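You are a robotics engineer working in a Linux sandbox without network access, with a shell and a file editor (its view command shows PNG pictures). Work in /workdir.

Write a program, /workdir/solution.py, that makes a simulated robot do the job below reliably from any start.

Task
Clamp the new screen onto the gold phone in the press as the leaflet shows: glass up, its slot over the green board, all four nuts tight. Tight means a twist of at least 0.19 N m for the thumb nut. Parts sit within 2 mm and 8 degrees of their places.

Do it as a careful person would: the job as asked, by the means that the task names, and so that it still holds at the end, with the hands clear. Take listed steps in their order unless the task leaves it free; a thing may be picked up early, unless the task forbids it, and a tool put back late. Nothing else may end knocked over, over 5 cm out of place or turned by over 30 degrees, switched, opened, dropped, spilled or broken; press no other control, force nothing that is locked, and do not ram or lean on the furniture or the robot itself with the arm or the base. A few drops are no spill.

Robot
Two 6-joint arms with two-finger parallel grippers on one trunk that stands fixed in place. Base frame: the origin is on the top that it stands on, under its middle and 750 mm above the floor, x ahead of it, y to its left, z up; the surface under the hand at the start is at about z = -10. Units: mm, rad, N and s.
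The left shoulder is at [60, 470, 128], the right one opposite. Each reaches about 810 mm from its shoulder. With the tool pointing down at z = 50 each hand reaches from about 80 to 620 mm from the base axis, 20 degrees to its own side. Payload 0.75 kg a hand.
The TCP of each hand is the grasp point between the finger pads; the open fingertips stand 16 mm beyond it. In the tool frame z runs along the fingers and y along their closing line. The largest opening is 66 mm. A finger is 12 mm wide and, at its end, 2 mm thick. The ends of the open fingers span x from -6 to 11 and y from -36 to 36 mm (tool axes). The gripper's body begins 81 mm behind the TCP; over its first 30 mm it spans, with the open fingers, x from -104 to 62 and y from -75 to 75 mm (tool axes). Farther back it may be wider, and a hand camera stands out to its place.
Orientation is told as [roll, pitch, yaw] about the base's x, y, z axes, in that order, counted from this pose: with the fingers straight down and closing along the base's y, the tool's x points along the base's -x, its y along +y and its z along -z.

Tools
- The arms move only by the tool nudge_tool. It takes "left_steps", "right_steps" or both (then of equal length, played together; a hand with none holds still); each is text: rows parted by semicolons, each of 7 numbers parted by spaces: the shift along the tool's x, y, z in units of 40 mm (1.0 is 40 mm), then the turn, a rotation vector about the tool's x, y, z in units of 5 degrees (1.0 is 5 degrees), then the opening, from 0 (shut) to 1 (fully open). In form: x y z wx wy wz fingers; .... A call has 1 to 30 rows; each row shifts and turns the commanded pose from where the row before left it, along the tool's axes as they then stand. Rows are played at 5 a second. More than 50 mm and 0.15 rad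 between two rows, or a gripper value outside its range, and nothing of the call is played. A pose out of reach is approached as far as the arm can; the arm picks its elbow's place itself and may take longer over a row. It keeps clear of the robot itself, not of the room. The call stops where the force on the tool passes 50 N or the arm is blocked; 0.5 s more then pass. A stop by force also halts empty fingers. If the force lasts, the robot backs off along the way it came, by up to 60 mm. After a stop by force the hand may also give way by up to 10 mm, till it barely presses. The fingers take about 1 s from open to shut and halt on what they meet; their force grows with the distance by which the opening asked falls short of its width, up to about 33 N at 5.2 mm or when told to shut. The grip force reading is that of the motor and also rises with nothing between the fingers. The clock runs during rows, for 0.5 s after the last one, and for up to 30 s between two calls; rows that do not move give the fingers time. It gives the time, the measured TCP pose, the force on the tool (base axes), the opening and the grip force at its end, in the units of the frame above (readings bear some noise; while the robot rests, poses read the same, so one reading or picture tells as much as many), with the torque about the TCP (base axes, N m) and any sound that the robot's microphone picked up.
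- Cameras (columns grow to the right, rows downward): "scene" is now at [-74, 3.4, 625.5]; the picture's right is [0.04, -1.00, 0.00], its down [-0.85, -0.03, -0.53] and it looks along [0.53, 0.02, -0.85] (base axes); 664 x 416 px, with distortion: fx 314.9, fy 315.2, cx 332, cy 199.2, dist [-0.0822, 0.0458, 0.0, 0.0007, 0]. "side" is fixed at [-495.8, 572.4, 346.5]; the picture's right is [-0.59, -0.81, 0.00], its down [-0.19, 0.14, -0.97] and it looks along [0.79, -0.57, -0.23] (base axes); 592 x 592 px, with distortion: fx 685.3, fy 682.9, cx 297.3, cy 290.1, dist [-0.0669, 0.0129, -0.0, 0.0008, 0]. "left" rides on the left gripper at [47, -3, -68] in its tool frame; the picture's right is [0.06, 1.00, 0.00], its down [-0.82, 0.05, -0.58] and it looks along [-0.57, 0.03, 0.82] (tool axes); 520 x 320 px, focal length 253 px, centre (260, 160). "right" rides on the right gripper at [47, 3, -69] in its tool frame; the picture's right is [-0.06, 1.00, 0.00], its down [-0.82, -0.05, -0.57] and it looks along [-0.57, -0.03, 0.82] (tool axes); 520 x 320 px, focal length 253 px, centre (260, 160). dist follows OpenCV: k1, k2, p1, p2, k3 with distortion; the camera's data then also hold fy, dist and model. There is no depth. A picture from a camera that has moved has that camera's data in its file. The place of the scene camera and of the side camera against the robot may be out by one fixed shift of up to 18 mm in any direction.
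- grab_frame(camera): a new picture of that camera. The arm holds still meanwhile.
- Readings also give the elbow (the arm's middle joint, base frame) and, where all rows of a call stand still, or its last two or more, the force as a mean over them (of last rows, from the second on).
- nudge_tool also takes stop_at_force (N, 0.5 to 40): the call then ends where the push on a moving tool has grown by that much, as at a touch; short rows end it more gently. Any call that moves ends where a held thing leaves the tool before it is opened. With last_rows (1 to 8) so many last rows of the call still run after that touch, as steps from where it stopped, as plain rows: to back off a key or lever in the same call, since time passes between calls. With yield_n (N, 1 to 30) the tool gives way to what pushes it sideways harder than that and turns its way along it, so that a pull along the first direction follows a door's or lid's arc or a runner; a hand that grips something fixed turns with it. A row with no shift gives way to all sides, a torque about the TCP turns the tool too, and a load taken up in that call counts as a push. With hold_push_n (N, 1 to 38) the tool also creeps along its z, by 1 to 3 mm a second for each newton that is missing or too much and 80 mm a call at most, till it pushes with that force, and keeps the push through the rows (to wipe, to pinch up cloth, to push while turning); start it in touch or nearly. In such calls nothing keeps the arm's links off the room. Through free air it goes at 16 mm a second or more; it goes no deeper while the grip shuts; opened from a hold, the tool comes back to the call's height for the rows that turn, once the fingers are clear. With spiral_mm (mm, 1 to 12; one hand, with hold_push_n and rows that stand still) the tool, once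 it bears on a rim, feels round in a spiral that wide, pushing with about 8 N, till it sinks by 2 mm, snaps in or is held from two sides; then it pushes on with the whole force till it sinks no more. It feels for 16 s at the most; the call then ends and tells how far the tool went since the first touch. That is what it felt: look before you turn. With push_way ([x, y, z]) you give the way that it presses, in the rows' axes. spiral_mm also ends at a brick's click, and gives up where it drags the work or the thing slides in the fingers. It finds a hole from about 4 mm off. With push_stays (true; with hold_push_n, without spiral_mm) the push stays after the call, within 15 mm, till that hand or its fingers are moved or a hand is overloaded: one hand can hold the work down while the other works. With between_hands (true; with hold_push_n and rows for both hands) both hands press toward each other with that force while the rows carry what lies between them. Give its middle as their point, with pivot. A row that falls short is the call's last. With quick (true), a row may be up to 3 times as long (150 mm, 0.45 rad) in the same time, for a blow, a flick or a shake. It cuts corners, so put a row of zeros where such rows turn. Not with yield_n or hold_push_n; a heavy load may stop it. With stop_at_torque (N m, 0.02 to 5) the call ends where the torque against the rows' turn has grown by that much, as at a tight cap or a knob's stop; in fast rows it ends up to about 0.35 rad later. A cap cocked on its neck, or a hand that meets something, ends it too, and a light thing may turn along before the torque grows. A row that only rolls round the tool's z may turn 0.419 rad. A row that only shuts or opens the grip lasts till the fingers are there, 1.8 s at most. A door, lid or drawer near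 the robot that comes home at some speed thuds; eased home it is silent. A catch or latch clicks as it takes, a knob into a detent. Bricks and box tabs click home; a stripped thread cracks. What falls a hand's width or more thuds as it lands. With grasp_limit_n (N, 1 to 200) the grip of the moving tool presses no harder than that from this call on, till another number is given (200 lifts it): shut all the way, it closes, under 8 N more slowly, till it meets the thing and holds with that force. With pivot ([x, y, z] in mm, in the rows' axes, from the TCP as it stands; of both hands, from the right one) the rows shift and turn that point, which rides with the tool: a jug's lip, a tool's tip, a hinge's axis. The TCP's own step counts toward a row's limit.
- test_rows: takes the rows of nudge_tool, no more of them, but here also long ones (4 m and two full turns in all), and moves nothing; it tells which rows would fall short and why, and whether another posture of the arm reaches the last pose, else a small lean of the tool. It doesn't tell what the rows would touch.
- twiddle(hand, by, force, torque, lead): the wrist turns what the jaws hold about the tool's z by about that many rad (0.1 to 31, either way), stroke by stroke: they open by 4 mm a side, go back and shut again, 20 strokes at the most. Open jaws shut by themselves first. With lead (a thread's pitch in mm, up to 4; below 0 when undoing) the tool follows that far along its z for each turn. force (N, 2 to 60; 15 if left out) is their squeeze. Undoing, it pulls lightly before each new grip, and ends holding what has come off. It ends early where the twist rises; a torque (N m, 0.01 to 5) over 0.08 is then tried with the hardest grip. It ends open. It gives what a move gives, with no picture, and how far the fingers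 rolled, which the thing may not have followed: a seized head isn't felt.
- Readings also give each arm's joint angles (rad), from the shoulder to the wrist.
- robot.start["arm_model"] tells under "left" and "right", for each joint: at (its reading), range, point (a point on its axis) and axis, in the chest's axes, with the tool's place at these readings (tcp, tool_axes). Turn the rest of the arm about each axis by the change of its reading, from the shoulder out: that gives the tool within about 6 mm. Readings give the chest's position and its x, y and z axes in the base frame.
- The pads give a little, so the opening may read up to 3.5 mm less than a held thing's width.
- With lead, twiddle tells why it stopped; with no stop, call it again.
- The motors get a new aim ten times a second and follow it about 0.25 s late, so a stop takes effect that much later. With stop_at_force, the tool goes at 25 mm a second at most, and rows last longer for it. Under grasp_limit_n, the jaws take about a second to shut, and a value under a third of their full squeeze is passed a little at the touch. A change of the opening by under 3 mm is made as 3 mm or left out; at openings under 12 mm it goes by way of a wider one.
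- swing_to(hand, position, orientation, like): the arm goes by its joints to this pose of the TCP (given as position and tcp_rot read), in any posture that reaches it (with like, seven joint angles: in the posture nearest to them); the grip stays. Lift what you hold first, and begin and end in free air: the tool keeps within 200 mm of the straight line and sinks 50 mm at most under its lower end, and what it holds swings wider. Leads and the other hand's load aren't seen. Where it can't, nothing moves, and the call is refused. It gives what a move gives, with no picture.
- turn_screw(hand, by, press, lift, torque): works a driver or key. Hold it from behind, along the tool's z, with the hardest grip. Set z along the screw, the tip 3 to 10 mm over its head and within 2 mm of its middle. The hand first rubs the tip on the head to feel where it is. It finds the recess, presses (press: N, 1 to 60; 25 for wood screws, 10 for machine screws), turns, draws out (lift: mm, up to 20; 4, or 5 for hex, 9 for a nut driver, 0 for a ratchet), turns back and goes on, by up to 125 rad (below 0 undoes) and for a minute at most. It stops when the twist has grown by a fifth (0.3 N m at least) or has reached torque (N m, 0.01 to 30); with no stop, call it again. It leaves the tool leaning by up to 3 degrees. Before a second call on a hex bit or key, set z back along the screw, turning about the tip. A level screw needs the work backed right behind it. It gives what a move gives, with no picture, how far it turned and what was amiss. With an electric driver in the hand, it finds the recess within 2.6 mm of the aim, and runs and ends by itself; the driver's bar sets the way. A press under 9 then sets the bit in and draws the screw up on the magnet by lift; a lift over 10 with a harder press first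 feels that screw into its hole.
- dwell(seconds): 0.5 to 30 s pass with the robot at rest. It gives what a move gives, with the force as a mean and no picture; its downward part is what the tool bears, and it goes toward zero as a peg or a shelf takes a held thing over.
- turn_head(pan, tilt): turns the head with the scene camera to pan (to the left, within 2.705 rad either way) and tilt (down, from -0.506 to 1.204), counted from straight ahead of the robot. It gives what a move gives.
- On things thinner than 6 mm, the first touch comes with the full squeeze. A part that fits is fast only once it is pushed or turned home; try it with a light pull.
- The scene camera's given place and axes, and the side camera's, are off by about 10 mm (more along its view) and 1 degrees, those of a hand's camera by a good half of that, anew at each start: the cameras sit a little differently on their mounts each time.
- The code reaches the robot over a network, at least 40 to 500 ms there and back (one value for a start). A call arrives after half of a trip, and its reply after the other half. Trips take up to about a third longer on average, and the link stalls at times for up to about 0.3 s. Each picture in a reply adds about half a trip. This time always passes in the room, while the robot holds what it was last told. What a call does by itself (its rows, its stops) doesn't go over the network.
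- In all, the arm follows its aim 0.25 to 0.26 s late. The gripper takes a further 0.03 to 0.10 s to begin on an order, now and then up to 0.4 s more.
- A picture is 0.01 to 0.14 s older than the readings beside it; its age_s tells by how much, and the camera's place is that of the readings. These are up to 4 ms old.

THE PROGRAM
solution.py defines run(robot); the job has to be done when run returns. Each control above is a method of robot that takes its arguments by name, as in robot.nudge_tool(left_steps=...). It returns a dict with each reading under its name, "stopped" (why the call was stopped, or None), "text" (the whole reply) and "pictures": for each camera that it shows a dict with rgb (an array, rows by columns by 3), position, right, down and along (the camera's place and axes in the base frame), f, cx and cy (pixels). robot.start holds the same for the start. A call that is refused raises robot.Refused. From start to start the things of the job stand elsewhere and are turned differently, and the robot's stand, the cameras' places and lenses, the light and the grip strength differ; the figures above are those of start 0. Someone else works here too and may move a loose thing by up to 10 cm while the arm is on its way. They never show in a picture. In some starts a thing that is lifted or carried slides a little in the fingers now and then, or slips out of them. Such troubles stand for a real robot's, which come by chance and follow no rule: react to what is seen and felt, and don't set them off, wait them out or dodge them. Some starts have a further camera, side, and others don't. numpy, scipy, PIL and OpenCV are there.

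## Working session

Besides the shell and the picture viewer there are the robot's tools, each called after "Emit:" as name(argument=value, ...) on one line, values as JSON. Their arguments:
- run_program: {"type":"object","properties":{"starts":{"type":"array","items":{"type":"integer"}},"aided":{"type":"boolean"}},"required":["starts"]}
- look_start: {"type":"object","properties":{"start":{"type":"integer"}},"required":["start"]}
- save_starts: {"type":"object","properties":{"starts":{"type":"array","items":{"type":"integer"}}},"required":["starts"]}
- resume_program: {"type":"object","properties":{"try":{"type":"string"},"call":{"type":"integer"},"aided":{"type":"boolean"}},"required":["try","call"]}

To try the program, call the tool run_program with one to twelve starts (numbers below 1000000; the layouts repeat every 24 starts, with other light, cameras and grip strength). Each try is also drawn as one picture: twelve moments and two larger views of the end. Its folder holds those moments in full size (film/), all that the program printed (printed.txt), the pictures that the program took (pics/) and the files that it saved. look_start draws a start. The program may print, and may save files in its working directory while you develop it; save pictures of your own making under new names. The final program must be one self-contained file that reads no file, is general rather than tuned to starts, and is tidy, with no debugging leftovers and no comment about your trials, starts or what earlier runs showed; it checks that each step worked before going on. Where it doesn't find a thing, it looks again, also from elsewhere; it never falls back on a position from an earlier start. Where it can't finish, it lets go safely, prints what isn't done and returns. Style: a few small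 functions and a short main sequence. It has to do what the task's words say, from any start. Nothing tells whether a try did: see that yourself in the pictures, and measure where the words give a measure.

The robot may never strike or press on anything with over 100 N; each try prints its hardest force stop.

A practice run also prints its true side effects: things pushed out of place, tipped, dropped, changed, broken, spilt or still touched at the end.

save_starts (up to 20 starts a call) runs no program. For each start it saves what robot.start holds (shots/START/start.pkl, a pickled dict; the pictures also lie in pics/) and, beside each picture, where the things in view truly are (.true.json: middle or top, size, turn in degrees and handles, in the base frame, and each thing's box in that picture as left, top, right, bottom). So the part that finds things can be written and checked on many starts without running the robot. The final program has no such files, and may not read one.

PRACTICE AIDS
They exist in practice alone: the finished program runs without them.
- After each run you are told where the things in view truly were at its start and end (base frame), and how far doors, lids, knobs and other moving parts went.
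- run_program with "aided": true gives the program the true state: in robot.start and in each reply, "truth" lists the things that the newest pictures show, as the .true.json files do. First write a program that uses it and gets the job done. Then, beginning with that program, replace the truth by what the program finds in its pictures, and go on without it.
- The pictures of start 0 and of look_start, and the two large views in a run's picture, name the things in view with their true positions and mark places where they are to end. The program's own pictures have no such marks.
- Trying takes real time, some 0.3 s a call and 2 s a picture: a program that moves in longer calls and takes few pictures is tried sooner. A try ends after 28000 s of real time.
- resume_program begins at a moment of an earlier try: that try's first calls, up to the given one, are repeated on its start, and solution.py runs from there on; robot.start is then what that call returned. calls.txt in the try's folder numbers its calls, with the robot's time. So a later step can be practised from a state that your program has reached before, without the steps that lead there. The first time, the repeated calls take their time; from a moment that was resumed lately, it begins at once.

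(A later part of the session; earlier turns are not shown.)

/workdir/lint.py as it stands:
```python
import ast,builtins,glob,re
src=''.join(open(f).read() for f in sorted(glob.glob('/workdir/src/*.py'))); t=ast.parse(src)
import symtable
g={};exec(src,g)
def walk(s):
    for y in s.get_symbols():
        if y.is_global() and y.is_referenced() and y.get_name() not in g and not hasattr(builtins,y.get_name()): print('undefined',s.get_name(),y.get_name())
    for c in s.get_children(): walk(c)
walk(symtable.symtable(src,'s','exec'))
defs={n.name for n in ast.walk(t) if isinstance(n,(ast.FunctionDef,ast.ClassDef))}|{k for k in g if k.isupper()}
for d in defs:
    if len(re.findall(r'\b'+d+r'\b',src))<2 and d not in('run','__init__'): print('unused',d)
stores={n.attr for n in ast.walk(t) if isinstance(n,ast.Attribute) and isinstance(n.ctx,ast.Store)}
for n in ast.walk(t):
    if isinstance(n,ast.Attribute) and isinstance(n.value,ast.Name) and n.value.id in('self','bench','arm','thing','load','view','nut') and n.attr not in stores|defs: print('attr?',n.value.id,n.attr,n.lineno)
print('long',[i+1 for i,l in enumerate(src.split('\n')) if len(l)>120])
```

```bash
cd /workdir && python lint.py 2>&1 | tail -20 && wc -l src/*.py
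```

```text
undefined top z
undefined top x
undefined top y
undefined top part
undefined top height
undefined top kind
undefined top size
long []
  594 src/a_core.py
   64 src/b_find.py
   98 src/c_calib.py
  324 src/d_world.py
  107 src/e_plan.py
  235 src/f_act.py
  168 src/g_nuts.py
   82 src/h_job.py
 1672 total
```

```bash
cd /workdir && cat src/a_core.py src/b_find.py
```

```text
"""Clamp a new screen onto a phone in a screw press, in the order of the press's leaflet.

Lengths are in mm and angles in rad. Poses are 4 x 4 matrices. A part's frame lies at the middle of
its underside. A hand's frame lies between the fingertips, with z toward the wrist and x away from
the hand's camera. The kit's measures are nominal; their common scale is measured at each start.
"""
from collections import namedtuple
from contextlib import suppress
from copy import copy
from itertools import islice, product

import cv2
import numpy as np
from numpy import pi
from numpy.linalg import inv, norm
from scipy.linalg import block_diag
from scipy.optimize import least_squares
from scipy.spatial.transform import Rotation


class Trouble(Exception):
    """A step did not work out."""


# ---------------------------------------------------------------- poses

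def pose(place=(0, 0, 0), turn=(0, 0, 0)):
    frame = np.eye(4)
    frame[:3, :3] = cv2.Rodrigues(np.array(turn, float))[0]
    frame[:3, 3] = place
    return frame


def level(place, yaw=0.0):
    return pose(place, (0, 0, yaw))


def from_axes(place, axes):
    return pose(place, Rotation.from_matrix(np.transpose(axes)).as_rotvec())


def twist(frame):
    return np.r_[frame[:3, 3], Rotation.from_matrix(frame[:3, :3]).as_rotvec()]


def apply(frame, points):
    return np.asarray(points) @ frame[:3, :3].T + frame[:3, 3]


def raised(frame, height):
    return pose((0, 0, height)) @ frame


def at_height(frame, height):
    return raised(frame, height - frame[2, 3])


def sized(frame, scale):
    return pose(frame[:3, 3] * (scale - 1)) @ frame


def bearing(vector):
    return np.arctan2(vector[1], vector[0])


def wrapped(angle):
    return (angle + pi) % (2 * pi) - pi


def apart(a, b):
    return norm(a[:2, 3] - b[:2, 3])


def spread(*deviations):
    return np.diag(np.square(deviations))


# ---------------------------------------------------------------- shapes

# Colours weigh a picture's red, green, blue and shine.
DARK = np.array([-1, -1, -1, 0]) / 3
GOLD = np.array([0.5, 0.3, -0.8, 0])
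BLUE = np.array([-0.5, -0.2, 0.7, 0])
RED = np.array([0.8, -0.7, -0.1, 0])
GREEN = np.array([-0.6, 0.8, -0.2, 0])
YELLOW = np.array([0.26, 0.66, -0.68, 0])
SHINE = np.array([0, 0, 0, 0.7])

DECK = 14
HOLES = [(68.5, 0), (50, 36), (50, -36), (-50, 36), (-50, -36), (-68.5, 0)]
STUDS = [(31, 48), (-31, -48), (31, -48), (-31, 48)]
STUD_TOP = 72
SLABS = {"phone": (124, 59, 8), "screen": (123.5, 58.5, 2.4), "pad": (123, 58, 6),
         "plate": (123, 58, 10), "bar": (122, 18, 10), "tray": (120, 74, 14), "cradle": (116, 50, 11),
         "press": (180, 124, DECK)}
ROUNDS = {"peg": [(9, 5.8), (30, 5.8), (36, 3.6)], "washer": [(0, 9.55), (6, 9.55)],
          "nut": [(3.8, 13.3), (12.8, 13.3), (14, 11.5)]}
STACK = {"phone": 2, "screen": 10, "pad": 12.4, "plate": 18.4}
PIN = 2.8
TOPPLED = pose((-20, 0, 6), (0, pi / 2, 0))
SLOPE = pose(turn=(0, -pi / 3, 0))


def block(xs, ys, zs):
    return np.stack(np.meshgrid(xs, ys, zs), -1).reshape(-1, 3)


def ring(x, y, z, radius, count=24):
    turn = np.arange(count) * 2 * pi / count
    return np.c_[x + radius * np.cos(turn), y + radius * np.sin(turn), np.full(count, z)]


def oblong(length, width, z, radius=0.01, x=0.0):
    turn = (np.arange(4)[:, None] + np.linspace(0, 1, 5)).ravel() * pi / 2
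    signs = np.repeat([(1, 1), (-1, 1), (-1, -1), (1, -1)], 5, axis=0)
    corners = signs * (length / 2 - radius, width / 2 - radius) + (x, 0)
    return np.c_[corners + radius * np.c_[np.cos(turn), np.sin(turn)], np.full(20, z)]


def edges(line, colour, count, closed=True):
    """Rows of point, tangent and the colour that the line's left side has more of."""
    line = np.vstack([line, line[:1]]) if closed else np.array(line, float)
    steps = np.diff(line, axis=0)
    ends = np.cumsum(norm(steps, axis=1))
    along = (np.arange(count) + 0.5) / count * ends[-1]
    index = np.searchsorted(ends, along)
    tangents = steps[index] / norm(steps[index], axis=1, keepdims=True)
    points = line[index + 1] - tangents * (ends[index] - along)[:, None]
    return np.c_[points, tangents, np.tile(colour, (count, 1))]


def silhouette(points, eye):
    """The points that bound a convex body, anticlockwise as the eye sees them."""
    back = (eye - points.mean(0)) / norm(eye - points.mean(0))
    across = np.cross((0.1, 1, 0.2), back)
    rays = (points - eye) / ((eye - points) @ back)[:, None]
    plane = np.c_[rays @ across, rays @ np.cross(back, across)]
    return points[cv2.convexHull(np.float32(plane * 1000), returnPoints=False).ravel()]


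def hidden(spots, points, eye):
    """Which of these spots the eye sees within the bounds of a convex body, or close beside them."""
    rays = silhouette(points, eye) - eye
    outward = np.cross(rays, np.roll(rays, -1, axis=0))
    return ((spots - eye) @ outward.T < 2 * norm(outward, axis=1)).all(1)


def body(kind):
    if kind == "toppled peg":
        return apply(TOPPLED, np.vstack([body("peg"), ring(0, 0, 0, PIN)]))
    if kind == "leaflet":
        return apply(SLOPE, block((5, 220), (-216, 216), 0))
    if kind in ROUNDS:
        return np.vstack([ring(0, 0, z, radius) for z, radius in ROUNDS[kind]])
    length, width, height = SLABS[kind]
    return np.vstack([oblong(length, width, z, 8 if 50 < width < 60 else 1) for z in (0, height)])


def press_edges(eye):
    rim = edges(oblong(180, 124, DECK), BLUE, 120)
    rim[np.cross(eye - rim[:, :3], rim[:, 3:6])[:, 2] > 0, 6:] -= 0.7 * DARK
    found = [rim, edges(oblong(116, 52, DECK + 2), DARK, 60)]
    found += [edges(ring(x, y, DECK, 2.95), DARK, 10) for x, y in HOLES]
    for x, y in STUDS:
        side = np.cross((0, 0, 1), eye - (x, y, 0))
        side *= 4.05 / norm(side)
        low, high = np.array([x, y, DECK + 35]), np.array([x, y, DECK + 47])
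        found += [edges([low + side, high + side], -DARK, 5, False),
                  edges([high - side, low - side], -DARK, 5, False)]
    return found


def peg_edges(eye):
    pin = edges(silhouette(np.vstack([ring(0, 0, z, PIN) for z in (0.5, 9)]), eye), GOLD, 20)
    points = pin[:, :3]
    crossing = points + (eye - points) * (9 - points[:, 2:]) / np.maximum(eye[2] - points[:, 2:], 1e-6)
    return [edges(silhouette(body("peg"), eye), GOLD, 48),
            pin[(points[:, 2] < 8) & (norm(crossing[:, :2], axis=1) > 6.5)]]


def outline(kind, eye):
    """The edges of a thing that an eye in its frame sees."""
    if kind == "press":
        return np.vstack(press_edges(eye))
    if kind == "peg":
        return np.vstack(peg_edges(eye))
    if kind == "toppled peg":
        rows = outline("peg", apply(inv(TOPPLED), eye))
        return np.c_[apply(TOPPLED, rows[:, :3]), rows[:, 3:6] @ TOPPLED[:3, :3].T, [SHINE] * len(rows)]
    if kind == "leaflet":
        line = apply(SLOPE, [(150, 216, 0), (0, 216, 0), (0, -216, 0), (150, -216, 0)])
        return edges(line, BLUE - DARK, 70, False)
    if kind == "corner":
        return edges([(-450, 0, 0), (0, 0, 0), (0, 300, 0)], GOLD, 80, False)
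    top = body(kind)[:, 2].max()
    face = body(kind)[body(kind)[:, 2] == top]
    if kind == "washer":
        shaded = norm(eye) < 180  # under the hand, its face is no brighter than its side
        rim = (silhouette(body(kind), eye), YELLOW) if shaded else (ring(0, 0, top, 9.9), GOLD - DARK)
        found = [edges(*rim, 48), edges(ring(0, 0, top, 4.3), DARK, 16)]
    elif kind == "nut":
        found = [edges(silhouette(body(kind), eye), DARK + BLUE, 48), edges(ring(0, 0, top, 4.25), DARK, 12)]
    elif kind == "phone":
        found = [edges(oblong(118, 54, top, 6), 0.6 * DARK + BLUE, 60),
                 edges(oblong(67.5, 40.2, top, 1, -11.6), DARK, 32),
                 edges(oblong(22.7, 43.5, top, x=43.2), GREEN, 32)]
    elif kind == "screen":
        found = [edges(face, BLUE - DARK, 60), edges(oblong(92, 51.5, top), DARK, 60),
                 edges(oblong(2.6, 19, top, 1.2, 53.8), DARK, 14)]
    elif kind == "bar":
        found = [edges(silhouette(body(kind), eye), RED, 70)]
        found += [edges(ring(x, 0, top, 4.1), DARK, 12) for x in (-48, 48)]
    elif kind == "tray":
        found = [edges(face, -DARK, 50)]
        found += [edges(ring(x, y, top, 3.5), DARK, 6) for x in (-42, 0, 42) for y in (-21, 21)]
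    else:
        found = [edges(face, BLUE - 0.4 * DARK * (kind == "plate"), 90)]
    return np.vstack(found)


def finger_corners(width, side, up):
    """A finger's section, up from its tip: near outer, near inner, far inner and far outer corner."""
    near, far = -8.25 - 0.2 * up, 1.7 + 0.362 * up
    inner, outer = side * (width / 2 + 0.1 * up), side * (width / 2 + 1.65 + 0.436 * up)
    return np.array([(near, outer, up), (near, inner, up), (far, inner, up), (far, outer, up)])


def finger_edges(width):
    found = []
    for side in (1, -1):
        tip, root = finger_corners(width, side, 0), finger_corners(width, side, 36)
        for line, count in (([root[0], tip[0]], 24), (tip[1:3], 10), ([tip[2], root[2]], 24)):
            found.append(edges(line[::side], DARK, count, False))
    return np.vstack(found)


# ---------------------------------------------------------------- pictures

EDGE_BIAS = 0.25


class View:
    """A picture with the pose of its camera. Its shine is what is golder or brighter than the ground around."""

    def __init__(self, picture, camera, fingers=()):
        rgb = cv2.GaussianBlur(np.float32(picture["rgb"]), (0, 0), 0.7)
        self.camera = camera
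        self.focal = np.array([picture["f"], picture.get("fy", picture["f"])])
        self.centre = np.array([picture["cx"], picture["cy"]]) - 0.5
        self.lens = picture.get("dist", (0, 0))
        self.free = np.pad(np.ones_like(rgb[4:, 4:, 0]), 2)
        self.free = self.without(fingers).free
        ground = np.uint8(np.where(self.free[..., None], rgb, np.median(rgb[self.free > 0], axis=0)))
        ground = cv2.medianBlur(ground, min(int(50 * self.focal[0] / abs(self.eye[2])), 150) | 1)
        excess = np.log((rgb + 12) / (ground + 12.0))
        shine = np.tanh(2.5 * np.maximum(excess @ np.c_[GOLD, -DARK][:3], 0).sum(-1))
        shine = cv2.morphologyEx(shine, cv2.MORPH_CLOSE, np.ones((3, 3)))
        self.image = np.float32(np.dstack([rgb + 12, 100 * np.exp(shine)]))
        self.log = np.log(self.image)

    @property
    def eye(self):
        return self.camera[:3, 3]

    def pixels(self, points):
        local = apply(inv(self.camera), points)
        flat = local[..., :2] / np.maximum(local[..., 2:], 1)
        square = np.minimum((flat ** 2).sum(-1, keepdims=True), 2)
        return flat * (1 + self.lens[0] * square + self.lens[1] * square ** 2) * self.focal + self.centre

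    @staticmethod
    def read(image, pixels):
        """The image's values at these pixels; zero outside it."""
        spots = np.float32(pixels).reshape(-1, 2)
        padded = np.resize(spots, (len(spots) // 512 + 1, 512, 2))
        values = cv2.remap(image, padded, None, cv2.INTER_LINEAR).reshape(-1, *image.shape[2:])
        return values[:len(spots)].reshape(pixels.shape[:-1] + image.shape[2:])

    def without(self, bodies):
        """This view, with what lies behind these convex bodies left out of all fits."""
        view = copy(self)
        view.free = self.free.copy()
        for points in bodies:
            hull = cv2.convexHull(np.int32(np.clip(self.pixels(points), -9999, 9999)))
            cv2.fillConvexPoly(view.free, hull, 0)
            cv2.polylines(view.free, [hull], True, 0, 7)
        return view

    def edge_gaps(self, spots, normals, colours, reach):
        """How far along each normal an edge lies, which spots are in view and which have an edge."""
        steps = np.arange(-reach - 1, reach + 1.1, 0.5)
        strip = self.read(self.image, spots[:, None] + steps[:, None] * normals[:, None])
        slope = (strip[:, :-2] - strip[:, 2:]) / (strip.mean(1, keepdims=True) + 1)
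        strength, steps = np.einsum("nsc,nc->ns", slope, colours), steps[1:-1]
        low, mid, high = strength[:, :-2], strength[:, 1:-1], strength[:, 2:]
        peaks = mid * (mid >= low) * (mid >= high) * np.exp(-0.5 * (steps[1:-1] / reach) ** 2)
        best = np.arange(len(spots)), peaks.argmax(1)
        shift = (low - high)[best] / np.minimum((low - 2 * mid + high)[best], -1e-9) / 4
        gaps = steps[1:-1][best[1]] + np.clip(shift, -0.5, 0.5)
        seen = self.read(self.free, spots) > 0.99
        return gaps, seen, seen & (peaks[best] > 0.02)

    def fit(self, shape, guess, doubt, slop, about=None):
        """The pose near the guess at which a shape's edges meet the picture's.

        doubt is the guess's covariance as a twist in its own frame, or in the frame `about`; slop is
        how far its edges may lie from their places. Also gives the share of the edges in view that
        are met, and the doubt that is left.
        """
        about = guess if about is None else about
        inside, prior, state = inv(about) @ guess, block_diag(inv(doubt), EDGE_BIAS ** -2), np.zeros(7)
        widest = max(slop * self.focal[0] / norm(self.eye - guess[:3, 3]), 2.5)

        def placed(x):
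            return about @ pose(x[:3], x[3:6]) @ inside

        for reach in [*np.geomspace(widest, 2, 2 + int(2.5 * np.log(widest / 2))), 2]:
            rows = shape(apply(inv(placed(state)), self.eye))
            spots = self.pixels(apply(placed(state), rows[:, :3]))
            along = self.pixels(apply(placed(state), rows[:, :3] + 0.1 * rows[:, 3:6])) - spots
            normals = along[:, ::-1] * (-1, 1) / (norm(along, axis=1, keepdims=True) + 1e-9)
            gaps, seen, found = self.edge_gaps(spots + state[6] * normals, normals, rows[:, 6:], reach)
            moved = [self.pixels(apply(placed(state + step), rows[:, :3])) for step in np.eye(7)[:6] * 1e-4]
            slopes = np.c_[((moved - spots) * normals).sum(-1).T * 1e4, np.ones(len(rows))]
            step = np.zeros(7)
            for _ in range(8):
                weights = found / (1 + ((gaps - slopes @ step) * 4 / reach) ** 2)
                weights *= 4 * min(1, 30 / (weights.sum() + 1))
                left = inv(slopes.T * weights @ slopes + prior)
                step = left @ (slopes.T * weights @ gaps - prior @ state)
            state += step
        met = found & (abs(gaps - slopes @ step) < 0.9)
        return placed(state), met.sum() / max(seen.sum(), 10, 0.1 * len(rows)), left[:6, :6]

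    def match(self, shape, eye, places, yaws, gap):
        """Scores a shape, seen from this eye, at many level poses by the contrast across its edges."""
        rows = shape(eye)
        inward = np.cross(eye - rows[:, :3], rows[:, 3:6])
        inward *= gap / norm(inward, axis=1, keepdims=True)
        pairs = np.array([rows[:, :3] + inward, rows[:, :3] - inward])
        scores, chosen = np.zeros(len(places)), np.arange(len(places))
        for stride in (5, 1):
            x, y, z = np.moveaxis(pairs[:, ::stride], -1, 0)
            for part in np.array_split(chosen, len(chosen) // 4000 + 1):
< truncated lines 345-362 >
...-31), (-21, -7, 7, 21), (68, 97)),
                     block((-32, 0, 32), np.linspace(-75, 75, 11), (97, 130)),
                     block((55, 80, 104), (-30, 0, 30), (108, 150))]
                    + [ring(0, 0, z, 48, 10) for z in (170, 220, 260)])


def finger_bodies(width):
    for side in (1, -1):
        corners = [finger_corners(width, side, up) for up in (0, 45)]
        yield np.vstack(corners + [corners[1] + (-8, 0, 5)])
        yield block((-22, 16), side * (width / 2 + np.array([8, 34])), (56, 85))


def camera_of(picture):
    return from_axes(picture["position"], [picture[axis] for axis in ("right", "down", "along")])


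class Arm:
    """An arm with the errors of its joints' zeros and of its camera's mount taken out."""

    def __init__(self, robot, name):
        model, used = robot.start["arm_model"][name], [0, 1, 3, 4, 5, 6]
        chest = np.array(robot.start["chest position"])
        self.robot, self.name, self.side = robot, name, 1 if name == "left" else -1
        self.zero, self.axes = np.array(model["at"])[used], np.array(model["axis"])[used]
        self.axes /= norm(self.axes, axis=1, keepdims=True)
        self.pivots = np.array(model["point"])[used] + chest
        self.home = from_axes(model["tcp"] + chest, model["tool_axes"]) @ TIPS
        self.limits = np.array(model["range"])[used]
        self.offsets, self.lead, self.opening = np.zeros(6), np.zeros(6), FULL_OPENING
        self.note(robot.start)
        self.mount = inv(self.hand) @ camera_of(robot.start["pictures"][name])
        self.told_mount, self.snaps = self.mount, 1

    def forward(self, joints):
        """The hand's pose at these joint angles, and its Jacobian."""
        frame, axes, pivots = np.eye(4), [], []
        for axis, pivot, angle in zip(self.axes, self.pivots, joints - self.zero):
            axes.append(frame[:3, :3] @ axis)
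            pivots.append(apply(frame, pivot))
            frame = frame @ pose(pivot, axis * angle) @ pose(-pivot)
        frame = frame @ self.home
        return frame, np.c_[np.cross(axes, frame[:3, 3] - pivots), axes].T

    def solve(self, target, joints):
        for _ in range(60):
            frame, jacobian = self.forward(joints)
            step = np.linalg.solve(jacobian, np.r_[(target - frame)[:3, 3], twist(target @ inv(frame))[3:]])
            joints = joints + step / max(1, abs(step).max() / 0.3)
            if abs(step).max() < 1e-5:
                return joints
        raise Trouble("a pose is out of the %s arm's reach" % self.name)

    def note(self, reply):
        place, angles = reply[self.name + "_position"], reply[self.name + "_tcp_rot"]
        tool = pose(place, Rotation.from_euler("xyz", angles).as_rotvec()) @ pose(turn=(0, pi, 0))
        self.joints = self.solve(tool @ TIPS, np.delete(reply[self.name + "_joint angles"], 2))
        self.width, self.stopped = reply[self.name + "_width"], reply.get("stopped")
        self.support, self.torque = reply[self.name + "_wrist_force"][2], reply[self.name + "_wrist_torque"][2]

    @property
    def hand(self):
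        return self.forward(self.joints + self.offsets)[0]

    @property
    def roll(self):
        return self.side * self.joints[5]

    def outward(self, frame):
        """The way from the shoulder to the wrist with the hand at this pose."""
        return apply(frame, WRIST) - self.pivots[1]

    def within_reach(self, frame):
        """This pose, drawn in as far as the arm needs, or pushed out till the elbow is clear of the wall."""
        way, radii = self.outward(frame), np.arange(160, 400, 5)
        heading = way[:2] / norm(way[:2])
        lean = np.arctan2(way[2], radii) + np.arccos(np.minimum(np.hypot(way[2], radii) / SPAN, 1)) + 0.28
        nearest = radii[np.argmax(50 * abs(heading[0]) - 320 * np.cos(lean) * heading[1] < 125)]
        radius = np.clip(norm(way[:2]), nearest, np.sqrt(max(SPAN ** 2 - way[2] ** 2, 0)))
        return pose((*heading * radius - way[:2], 0)) @ frame

    def posture(self, frame):
        """The motor angles that put the hand at this pose."""
        joints = self.solve(frame, np.array([bearing(self.outward(frame)), 0.4, 1.4, 0, 1.4, 0]))
        if wrapped(joints[4]) < 0:
            joints = self.solve(frame, joints * (1, 1, 1, 1, -1, 1) + (0, 0, 0, pi, 0, pi))
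        return wrapped(joints - self.offsets)

    def reaches(self, frame):
        """Whether the arm can hold this pose clear of its joints' limits and of a straight wrist."""
        if apart(self.within_reach(frame), frame) > 2:
            return False
        try:
            joints = self.posture(frame)
        except Trouble:
            return False
        inside = (self.limits[:, 0] + 0.07 < joints) & (joints < self.limits[:, 1] - 0.07)
        return inside.all() and joints[2] > 0.3 and abs(joints[3]) < 1.7 and joints[4] > 0.4

    def allowed(self, *frames):
        """Whether the robot lets the arm go through these poses, near as they are to its body."""
        path = [self.joints + self.lead, *map(self.posture, frames)]
        reply = self.robot.test_rows(**self.steps((*self.row(a, b), 1) for a, b in zip(path, path[1:])))
        return "robot's body" not in reply["text"]

    def sight_line(self, frame):
        """Points on the way from the camera to the fingertips, with the hand at this pose."""
        return apply(frame, np.linspace(self.mount[:3, 3], PADS - (0, 0, 8), 25)[:18])

    def viewpoint(self, point, height, back, swing=0.0):
        """A pose that shows a point between the fingers, from about this far above and back from it."""
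        place = apply(level(point, bearing(point - self.pivots[1]) + swing), (-back, 0, height))
        for _ in range(4):
            way = point - place
            pitch = 0.4 - np.arctan2(norm(way[:2]), height)
            frame = self.within_reach(level(place, bearing(way)) @ pose(turn=(0, pitch, 0)))
            place = frame[:3, 3]
        return frame

    def slack(self):
        """How far each joint's command has to lead it before friction lets it move."""
        stretch = (norm(self.outward(self.hand)[:2]) / 575) ** 2
        return np.array([3.5, 6 + 9 * stretch, 5 + 4 * stretch, 1.5, 1.5, 4]) / 1000

    def route(self, joints, target, pace):
        """Motor angles along a straight line; the wrist rolls the way that stays within its range."""
        start, goal = self.forward(joints + self.offsets)[0], self.posture(target)
        roll = goal[5] - joints[5]
        end = self.forward(np.r_[goal[:5], joints[5]] + self.offsets)[0]
        shift, turn = (end - start)[:3, 3], twist(inv(start) @ end)[3:]
        count = int(np.ceil(1.25 * max(norm(shift) / pace, (norm(turn) + abs(roll)) / 0.125) + 1e-9))
        path, joints = [], joints + self.offsets
        for share in np.arange(1, count + 1) / count:
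            share -= np.sin(2 * pi * share) / (8 * pi)
            joints = self.solve(pose(shift * share) @ start @ pose(turn=turn * share), joints)
            path.append(joints - self.offsets + np.eye(6)[5] * roll * share)
        return path

    def row(self, start, end):
        """The step between two sets of motor angles, in nudge_tool's units."""
        tools = [self.forward(joints)[0] @ inv(TIPS) for joints in (start, end)]
        return twist(inv(tools[0]) @ tools[1]) / np.repeat([40, np.radians(5)], 3)

    def steps(self, rows):
        return {self.name + "_steps": "; ".join(" ".join("%.5f" % value for value in row) for row in rows)}

    def send(self, rows, aim, options):
        self.note(self.robot.nudge_tool(**self.steps(rows), **options))
        self.lead = np.zeros(6) if self.stopped else aim - self.joints

    def play(self, aims, **options):
        """Leads the joints' commands through these angles, from the present command on."""
        path = [self.joints + self.lead]
        for aim in aims:
            shift, turn = norm(self.row(path[-1], aim).reshape(2, 3), axis=1)
            path += list(np.linspace(path[-1], aim, 2 + int(max(shift / 1.2, turn / 1.65)))[1:])
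        for start in range(0, len(path) - 1, 30):
            part = path[start:start + 31]
            rows = [(*self.row(a, b), self.opening / FULL_OPENING) for a, b in zip(part, part[1:])]
            self.send(rows, part[-1], options)
            if self.stopped:
                break

    def push(self, *targets, pace=35, **options):
        """Moves along straight lines, on which the hand may meet something."""
        slack, path, lead, aims = self.slack(), [self.joints], self.lead, []
        for target in targets:
            path += self.route(path[-1], target, pace)
            path += path[-1:] * 2
        for start, end in zip(path, path[1:]):
            lead = np.clip(lead + 8 * (end - start), -slack, slack)
            aims += [end + lead] if aims else [start + lead, end + lead]
        self.play(aims + aims[-1:], **options)
        return lead

    def move(self, *targets, pace=35):
        """Moves through free air, where nothing but friction keeps the joints from their commands."""
        self.lead = self.push(*targets, pace=pace)
        if self.stopped:
            raise Trouble("the %s arm was stopped: %s" % (self.name, self.stopped))

    def travel(self, target, height):
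        """Goes to a pose, crossing the table no lower than this height."""
        low = [frame for frame in (self.hand, target) if frame[2, 3] < height - 5]
        self.move(*(self.within_reach(at_height(frame, height)) for frame in low), target)

    def trim(self, point, shift):
        """Shifts a point of the hand's frame sideways, by the wrist alone."""
        frame, jacobian = self.forward(self.joints + self.offsets)
        lever = frame[:3, :3] @ point
        slopes = (jacobian[:3] + np.cross(jacobian[3:].T, lever).T)[:2, 3:5]
        lead = self.lead
        self.play([self.joints + lead + np.r_[0, 0, 0, np.linalg.solve(slopes, shift), 0]] * 3)
        self.lead = lead
        self.snap()

    def swivel(self, point, angle):
        """Turns the hand clockwise about a point of its frame."""
        aim = self.joints + self.lead
        self.play([self.solve(self.forward(aim)[0] @ level(point, -angle) @ pose(-point), aim)])

    def ease(self):
        """Takes the push out of the joints' commands."""
        self.play([self.joints])

    def bear(self, force, **options):
        """Pushes down; a little backward too, or else slanting fingers would slide ahead."""
        way = inv(self.hand @ inv(TIPS))[:3, :3] @ (*self.hand[:2, 2] / 2, -1)
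        self.play([self.joints + self.lead] * 8, hold_push_n=force, push_way=(way / norm(way)).tolist(), **options)

    def grip(self, opening, **options):
        self.opening = min(opening, FULL_OPENING)
        self.play([self.joints + self.lead] * 2, **options)

    def turn(self, angle):
        """Rolls the wrist clockwise."""
        count = int(abs(angle) / 0.415) + 1
        row = (0, 0, 0, 0, 0, np.degrees(angle / count) / 5, self.opening / FULL_OPENING)
        self.send([row] * count, self.joints + self.lead - np.eye(6)[5] * self.side * angle, {})

    def snap(self):
        """A picture from the hand; its camera's place also gives the finest reading of the joints."""
        picture = self.robot.grab_frame(camera=self.name)["pictures"][self.name]
        self.snaps += 1
        drift = twist(inv(self.forward(self.joints)[0] @ self.told_mount) @ camera_of(picture)) / self.snaps
        self.told_mount = self.told_mount @ pose(drift[:3], drift[3:])
        self.joints = self.solve(camera_of(picture) @ inv(self.told_mount), self.joints)
        return picture

    def look(self):
        picture = self.snap()
        fingers = [apply(self.hand, points) for points in finger_bodies(self.width)]
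        return View(picture, self.hand @ self.mount, fingers)


# ---------------------------------------------------------------- finding things

def scaled(kind, scale):
    return lambda eye: outline(kind, eye / scale) * np.r_[np.ones(3) * scale, np.ones(7)]


def seeds(view, kind, floor, step):
    """Places whose colour in the view suits this kind of thing; floor gives their heights."""
    x, y = np.mgrid[-60:660:step, -680:480:step]
    places = np.stack(np.broadcast_arrays(x, y, floor(x, y)), -1)
    spots = view.pixels(places + (0, 0, 20 if kind == "peg" else 8))
    seen = (view.read(view.free, spots) > 0.99) & (norm(places - view.eye, axis=-1) < 1.6 * view.eye[2])
    if not seen.any():
        return places[seen]
    red, green, blue, shine = np.moveaxis(view.read(view.log, spots), -1, 0)
    warmth, wood = red - blue, np.median((red - blue)[seen])
    suits = {"peg": warmth > wood + 0.35, "washer": warmth > wood + 0.1, "pad": warmth < -0.35,
             "toppled peg": (warmth > wood - 0.1) & (shine > 4.95), "bar": red - green > 0.55, "leaflet": x > 350,
             "tray": (warmth > 0.2) & (red > np.median(red[seen]))}.get(kind, abs(warmth) < 0.3)
    size = {"press": 80, "bar": 10, "peg": 6, "toppled peg": 8, "washer": 18, "nut": 20}.get(kind, 40)
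    share = cv2.blur(np.float32(suits & seen), (size // step, size // step))
    return places[share > (0.35 if size < 30 else 0.6)]


def likely_poses(view, kind, scale, floor, step, count):
    """Level poses at which the view may show a kind of thing, best first."""
    places = seeds(view, kind, floor, step)
    if kind in ROUNDS:
        eye, yaws = np.array([200, 0, 330]), bearing((view.eye - places).T)
    else:
        turns = {"leaflet": np.arange(-0.6, 0.6, 0.04), "toppled peg": np.arange(0, 2 * pi, 0.2)}.get(
            kind, np.arange(0, 2 * pi if kind in ("phone", "screen") else pi, step / 60))
        eye, yaws = np.array([0, 0, 2000]), np.tile(turns, len(places))
        places = np.repeat(places, len(turns), axis=0)
    return distinct(view.match(scaled(kind, scale), eye, places, yaws, 0.8 * step), count)


def distinct(matches, count):
    """The poses of the best matches that lie apart from each other."""
    found = []
    for frame, score in matches:
        if score > 0.25 and len(found) < count and all(apart(frame, other) > 12 for other in found):
            found.append(frame)
    return found


def contrast(view, shape, frame):
    return view.match(shape, apply(inv(frame), view.eye), frame[None, :3, 3], bearing(frame[:, :1]), 2)[0][1]


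def sight_press(view, table):
    """The press in a view whose camera's pose and the kit's scale are only roughly known."""
    fits = []
    for scale in (0.8, 0.88, 0.96, 1.05, 1.15):
        shape = scaled("press", scale)
        for guess in likely_poses(view, "press", scale, lambda x, y: table, 10, 2):
            frame, share, _ = view.fit(shape, guess, spread(15, 15, 20, 0.06, 0.06, 0.1), 12)
            if share > 0.6 and contrast(view, shape, frame) > 0.25:
                fits.append((share, frame, scale))
    if not fits:
        raise Trouble("the press is not in view")
    return max(fits, key=lambda fit: fit[0])[1:]
```

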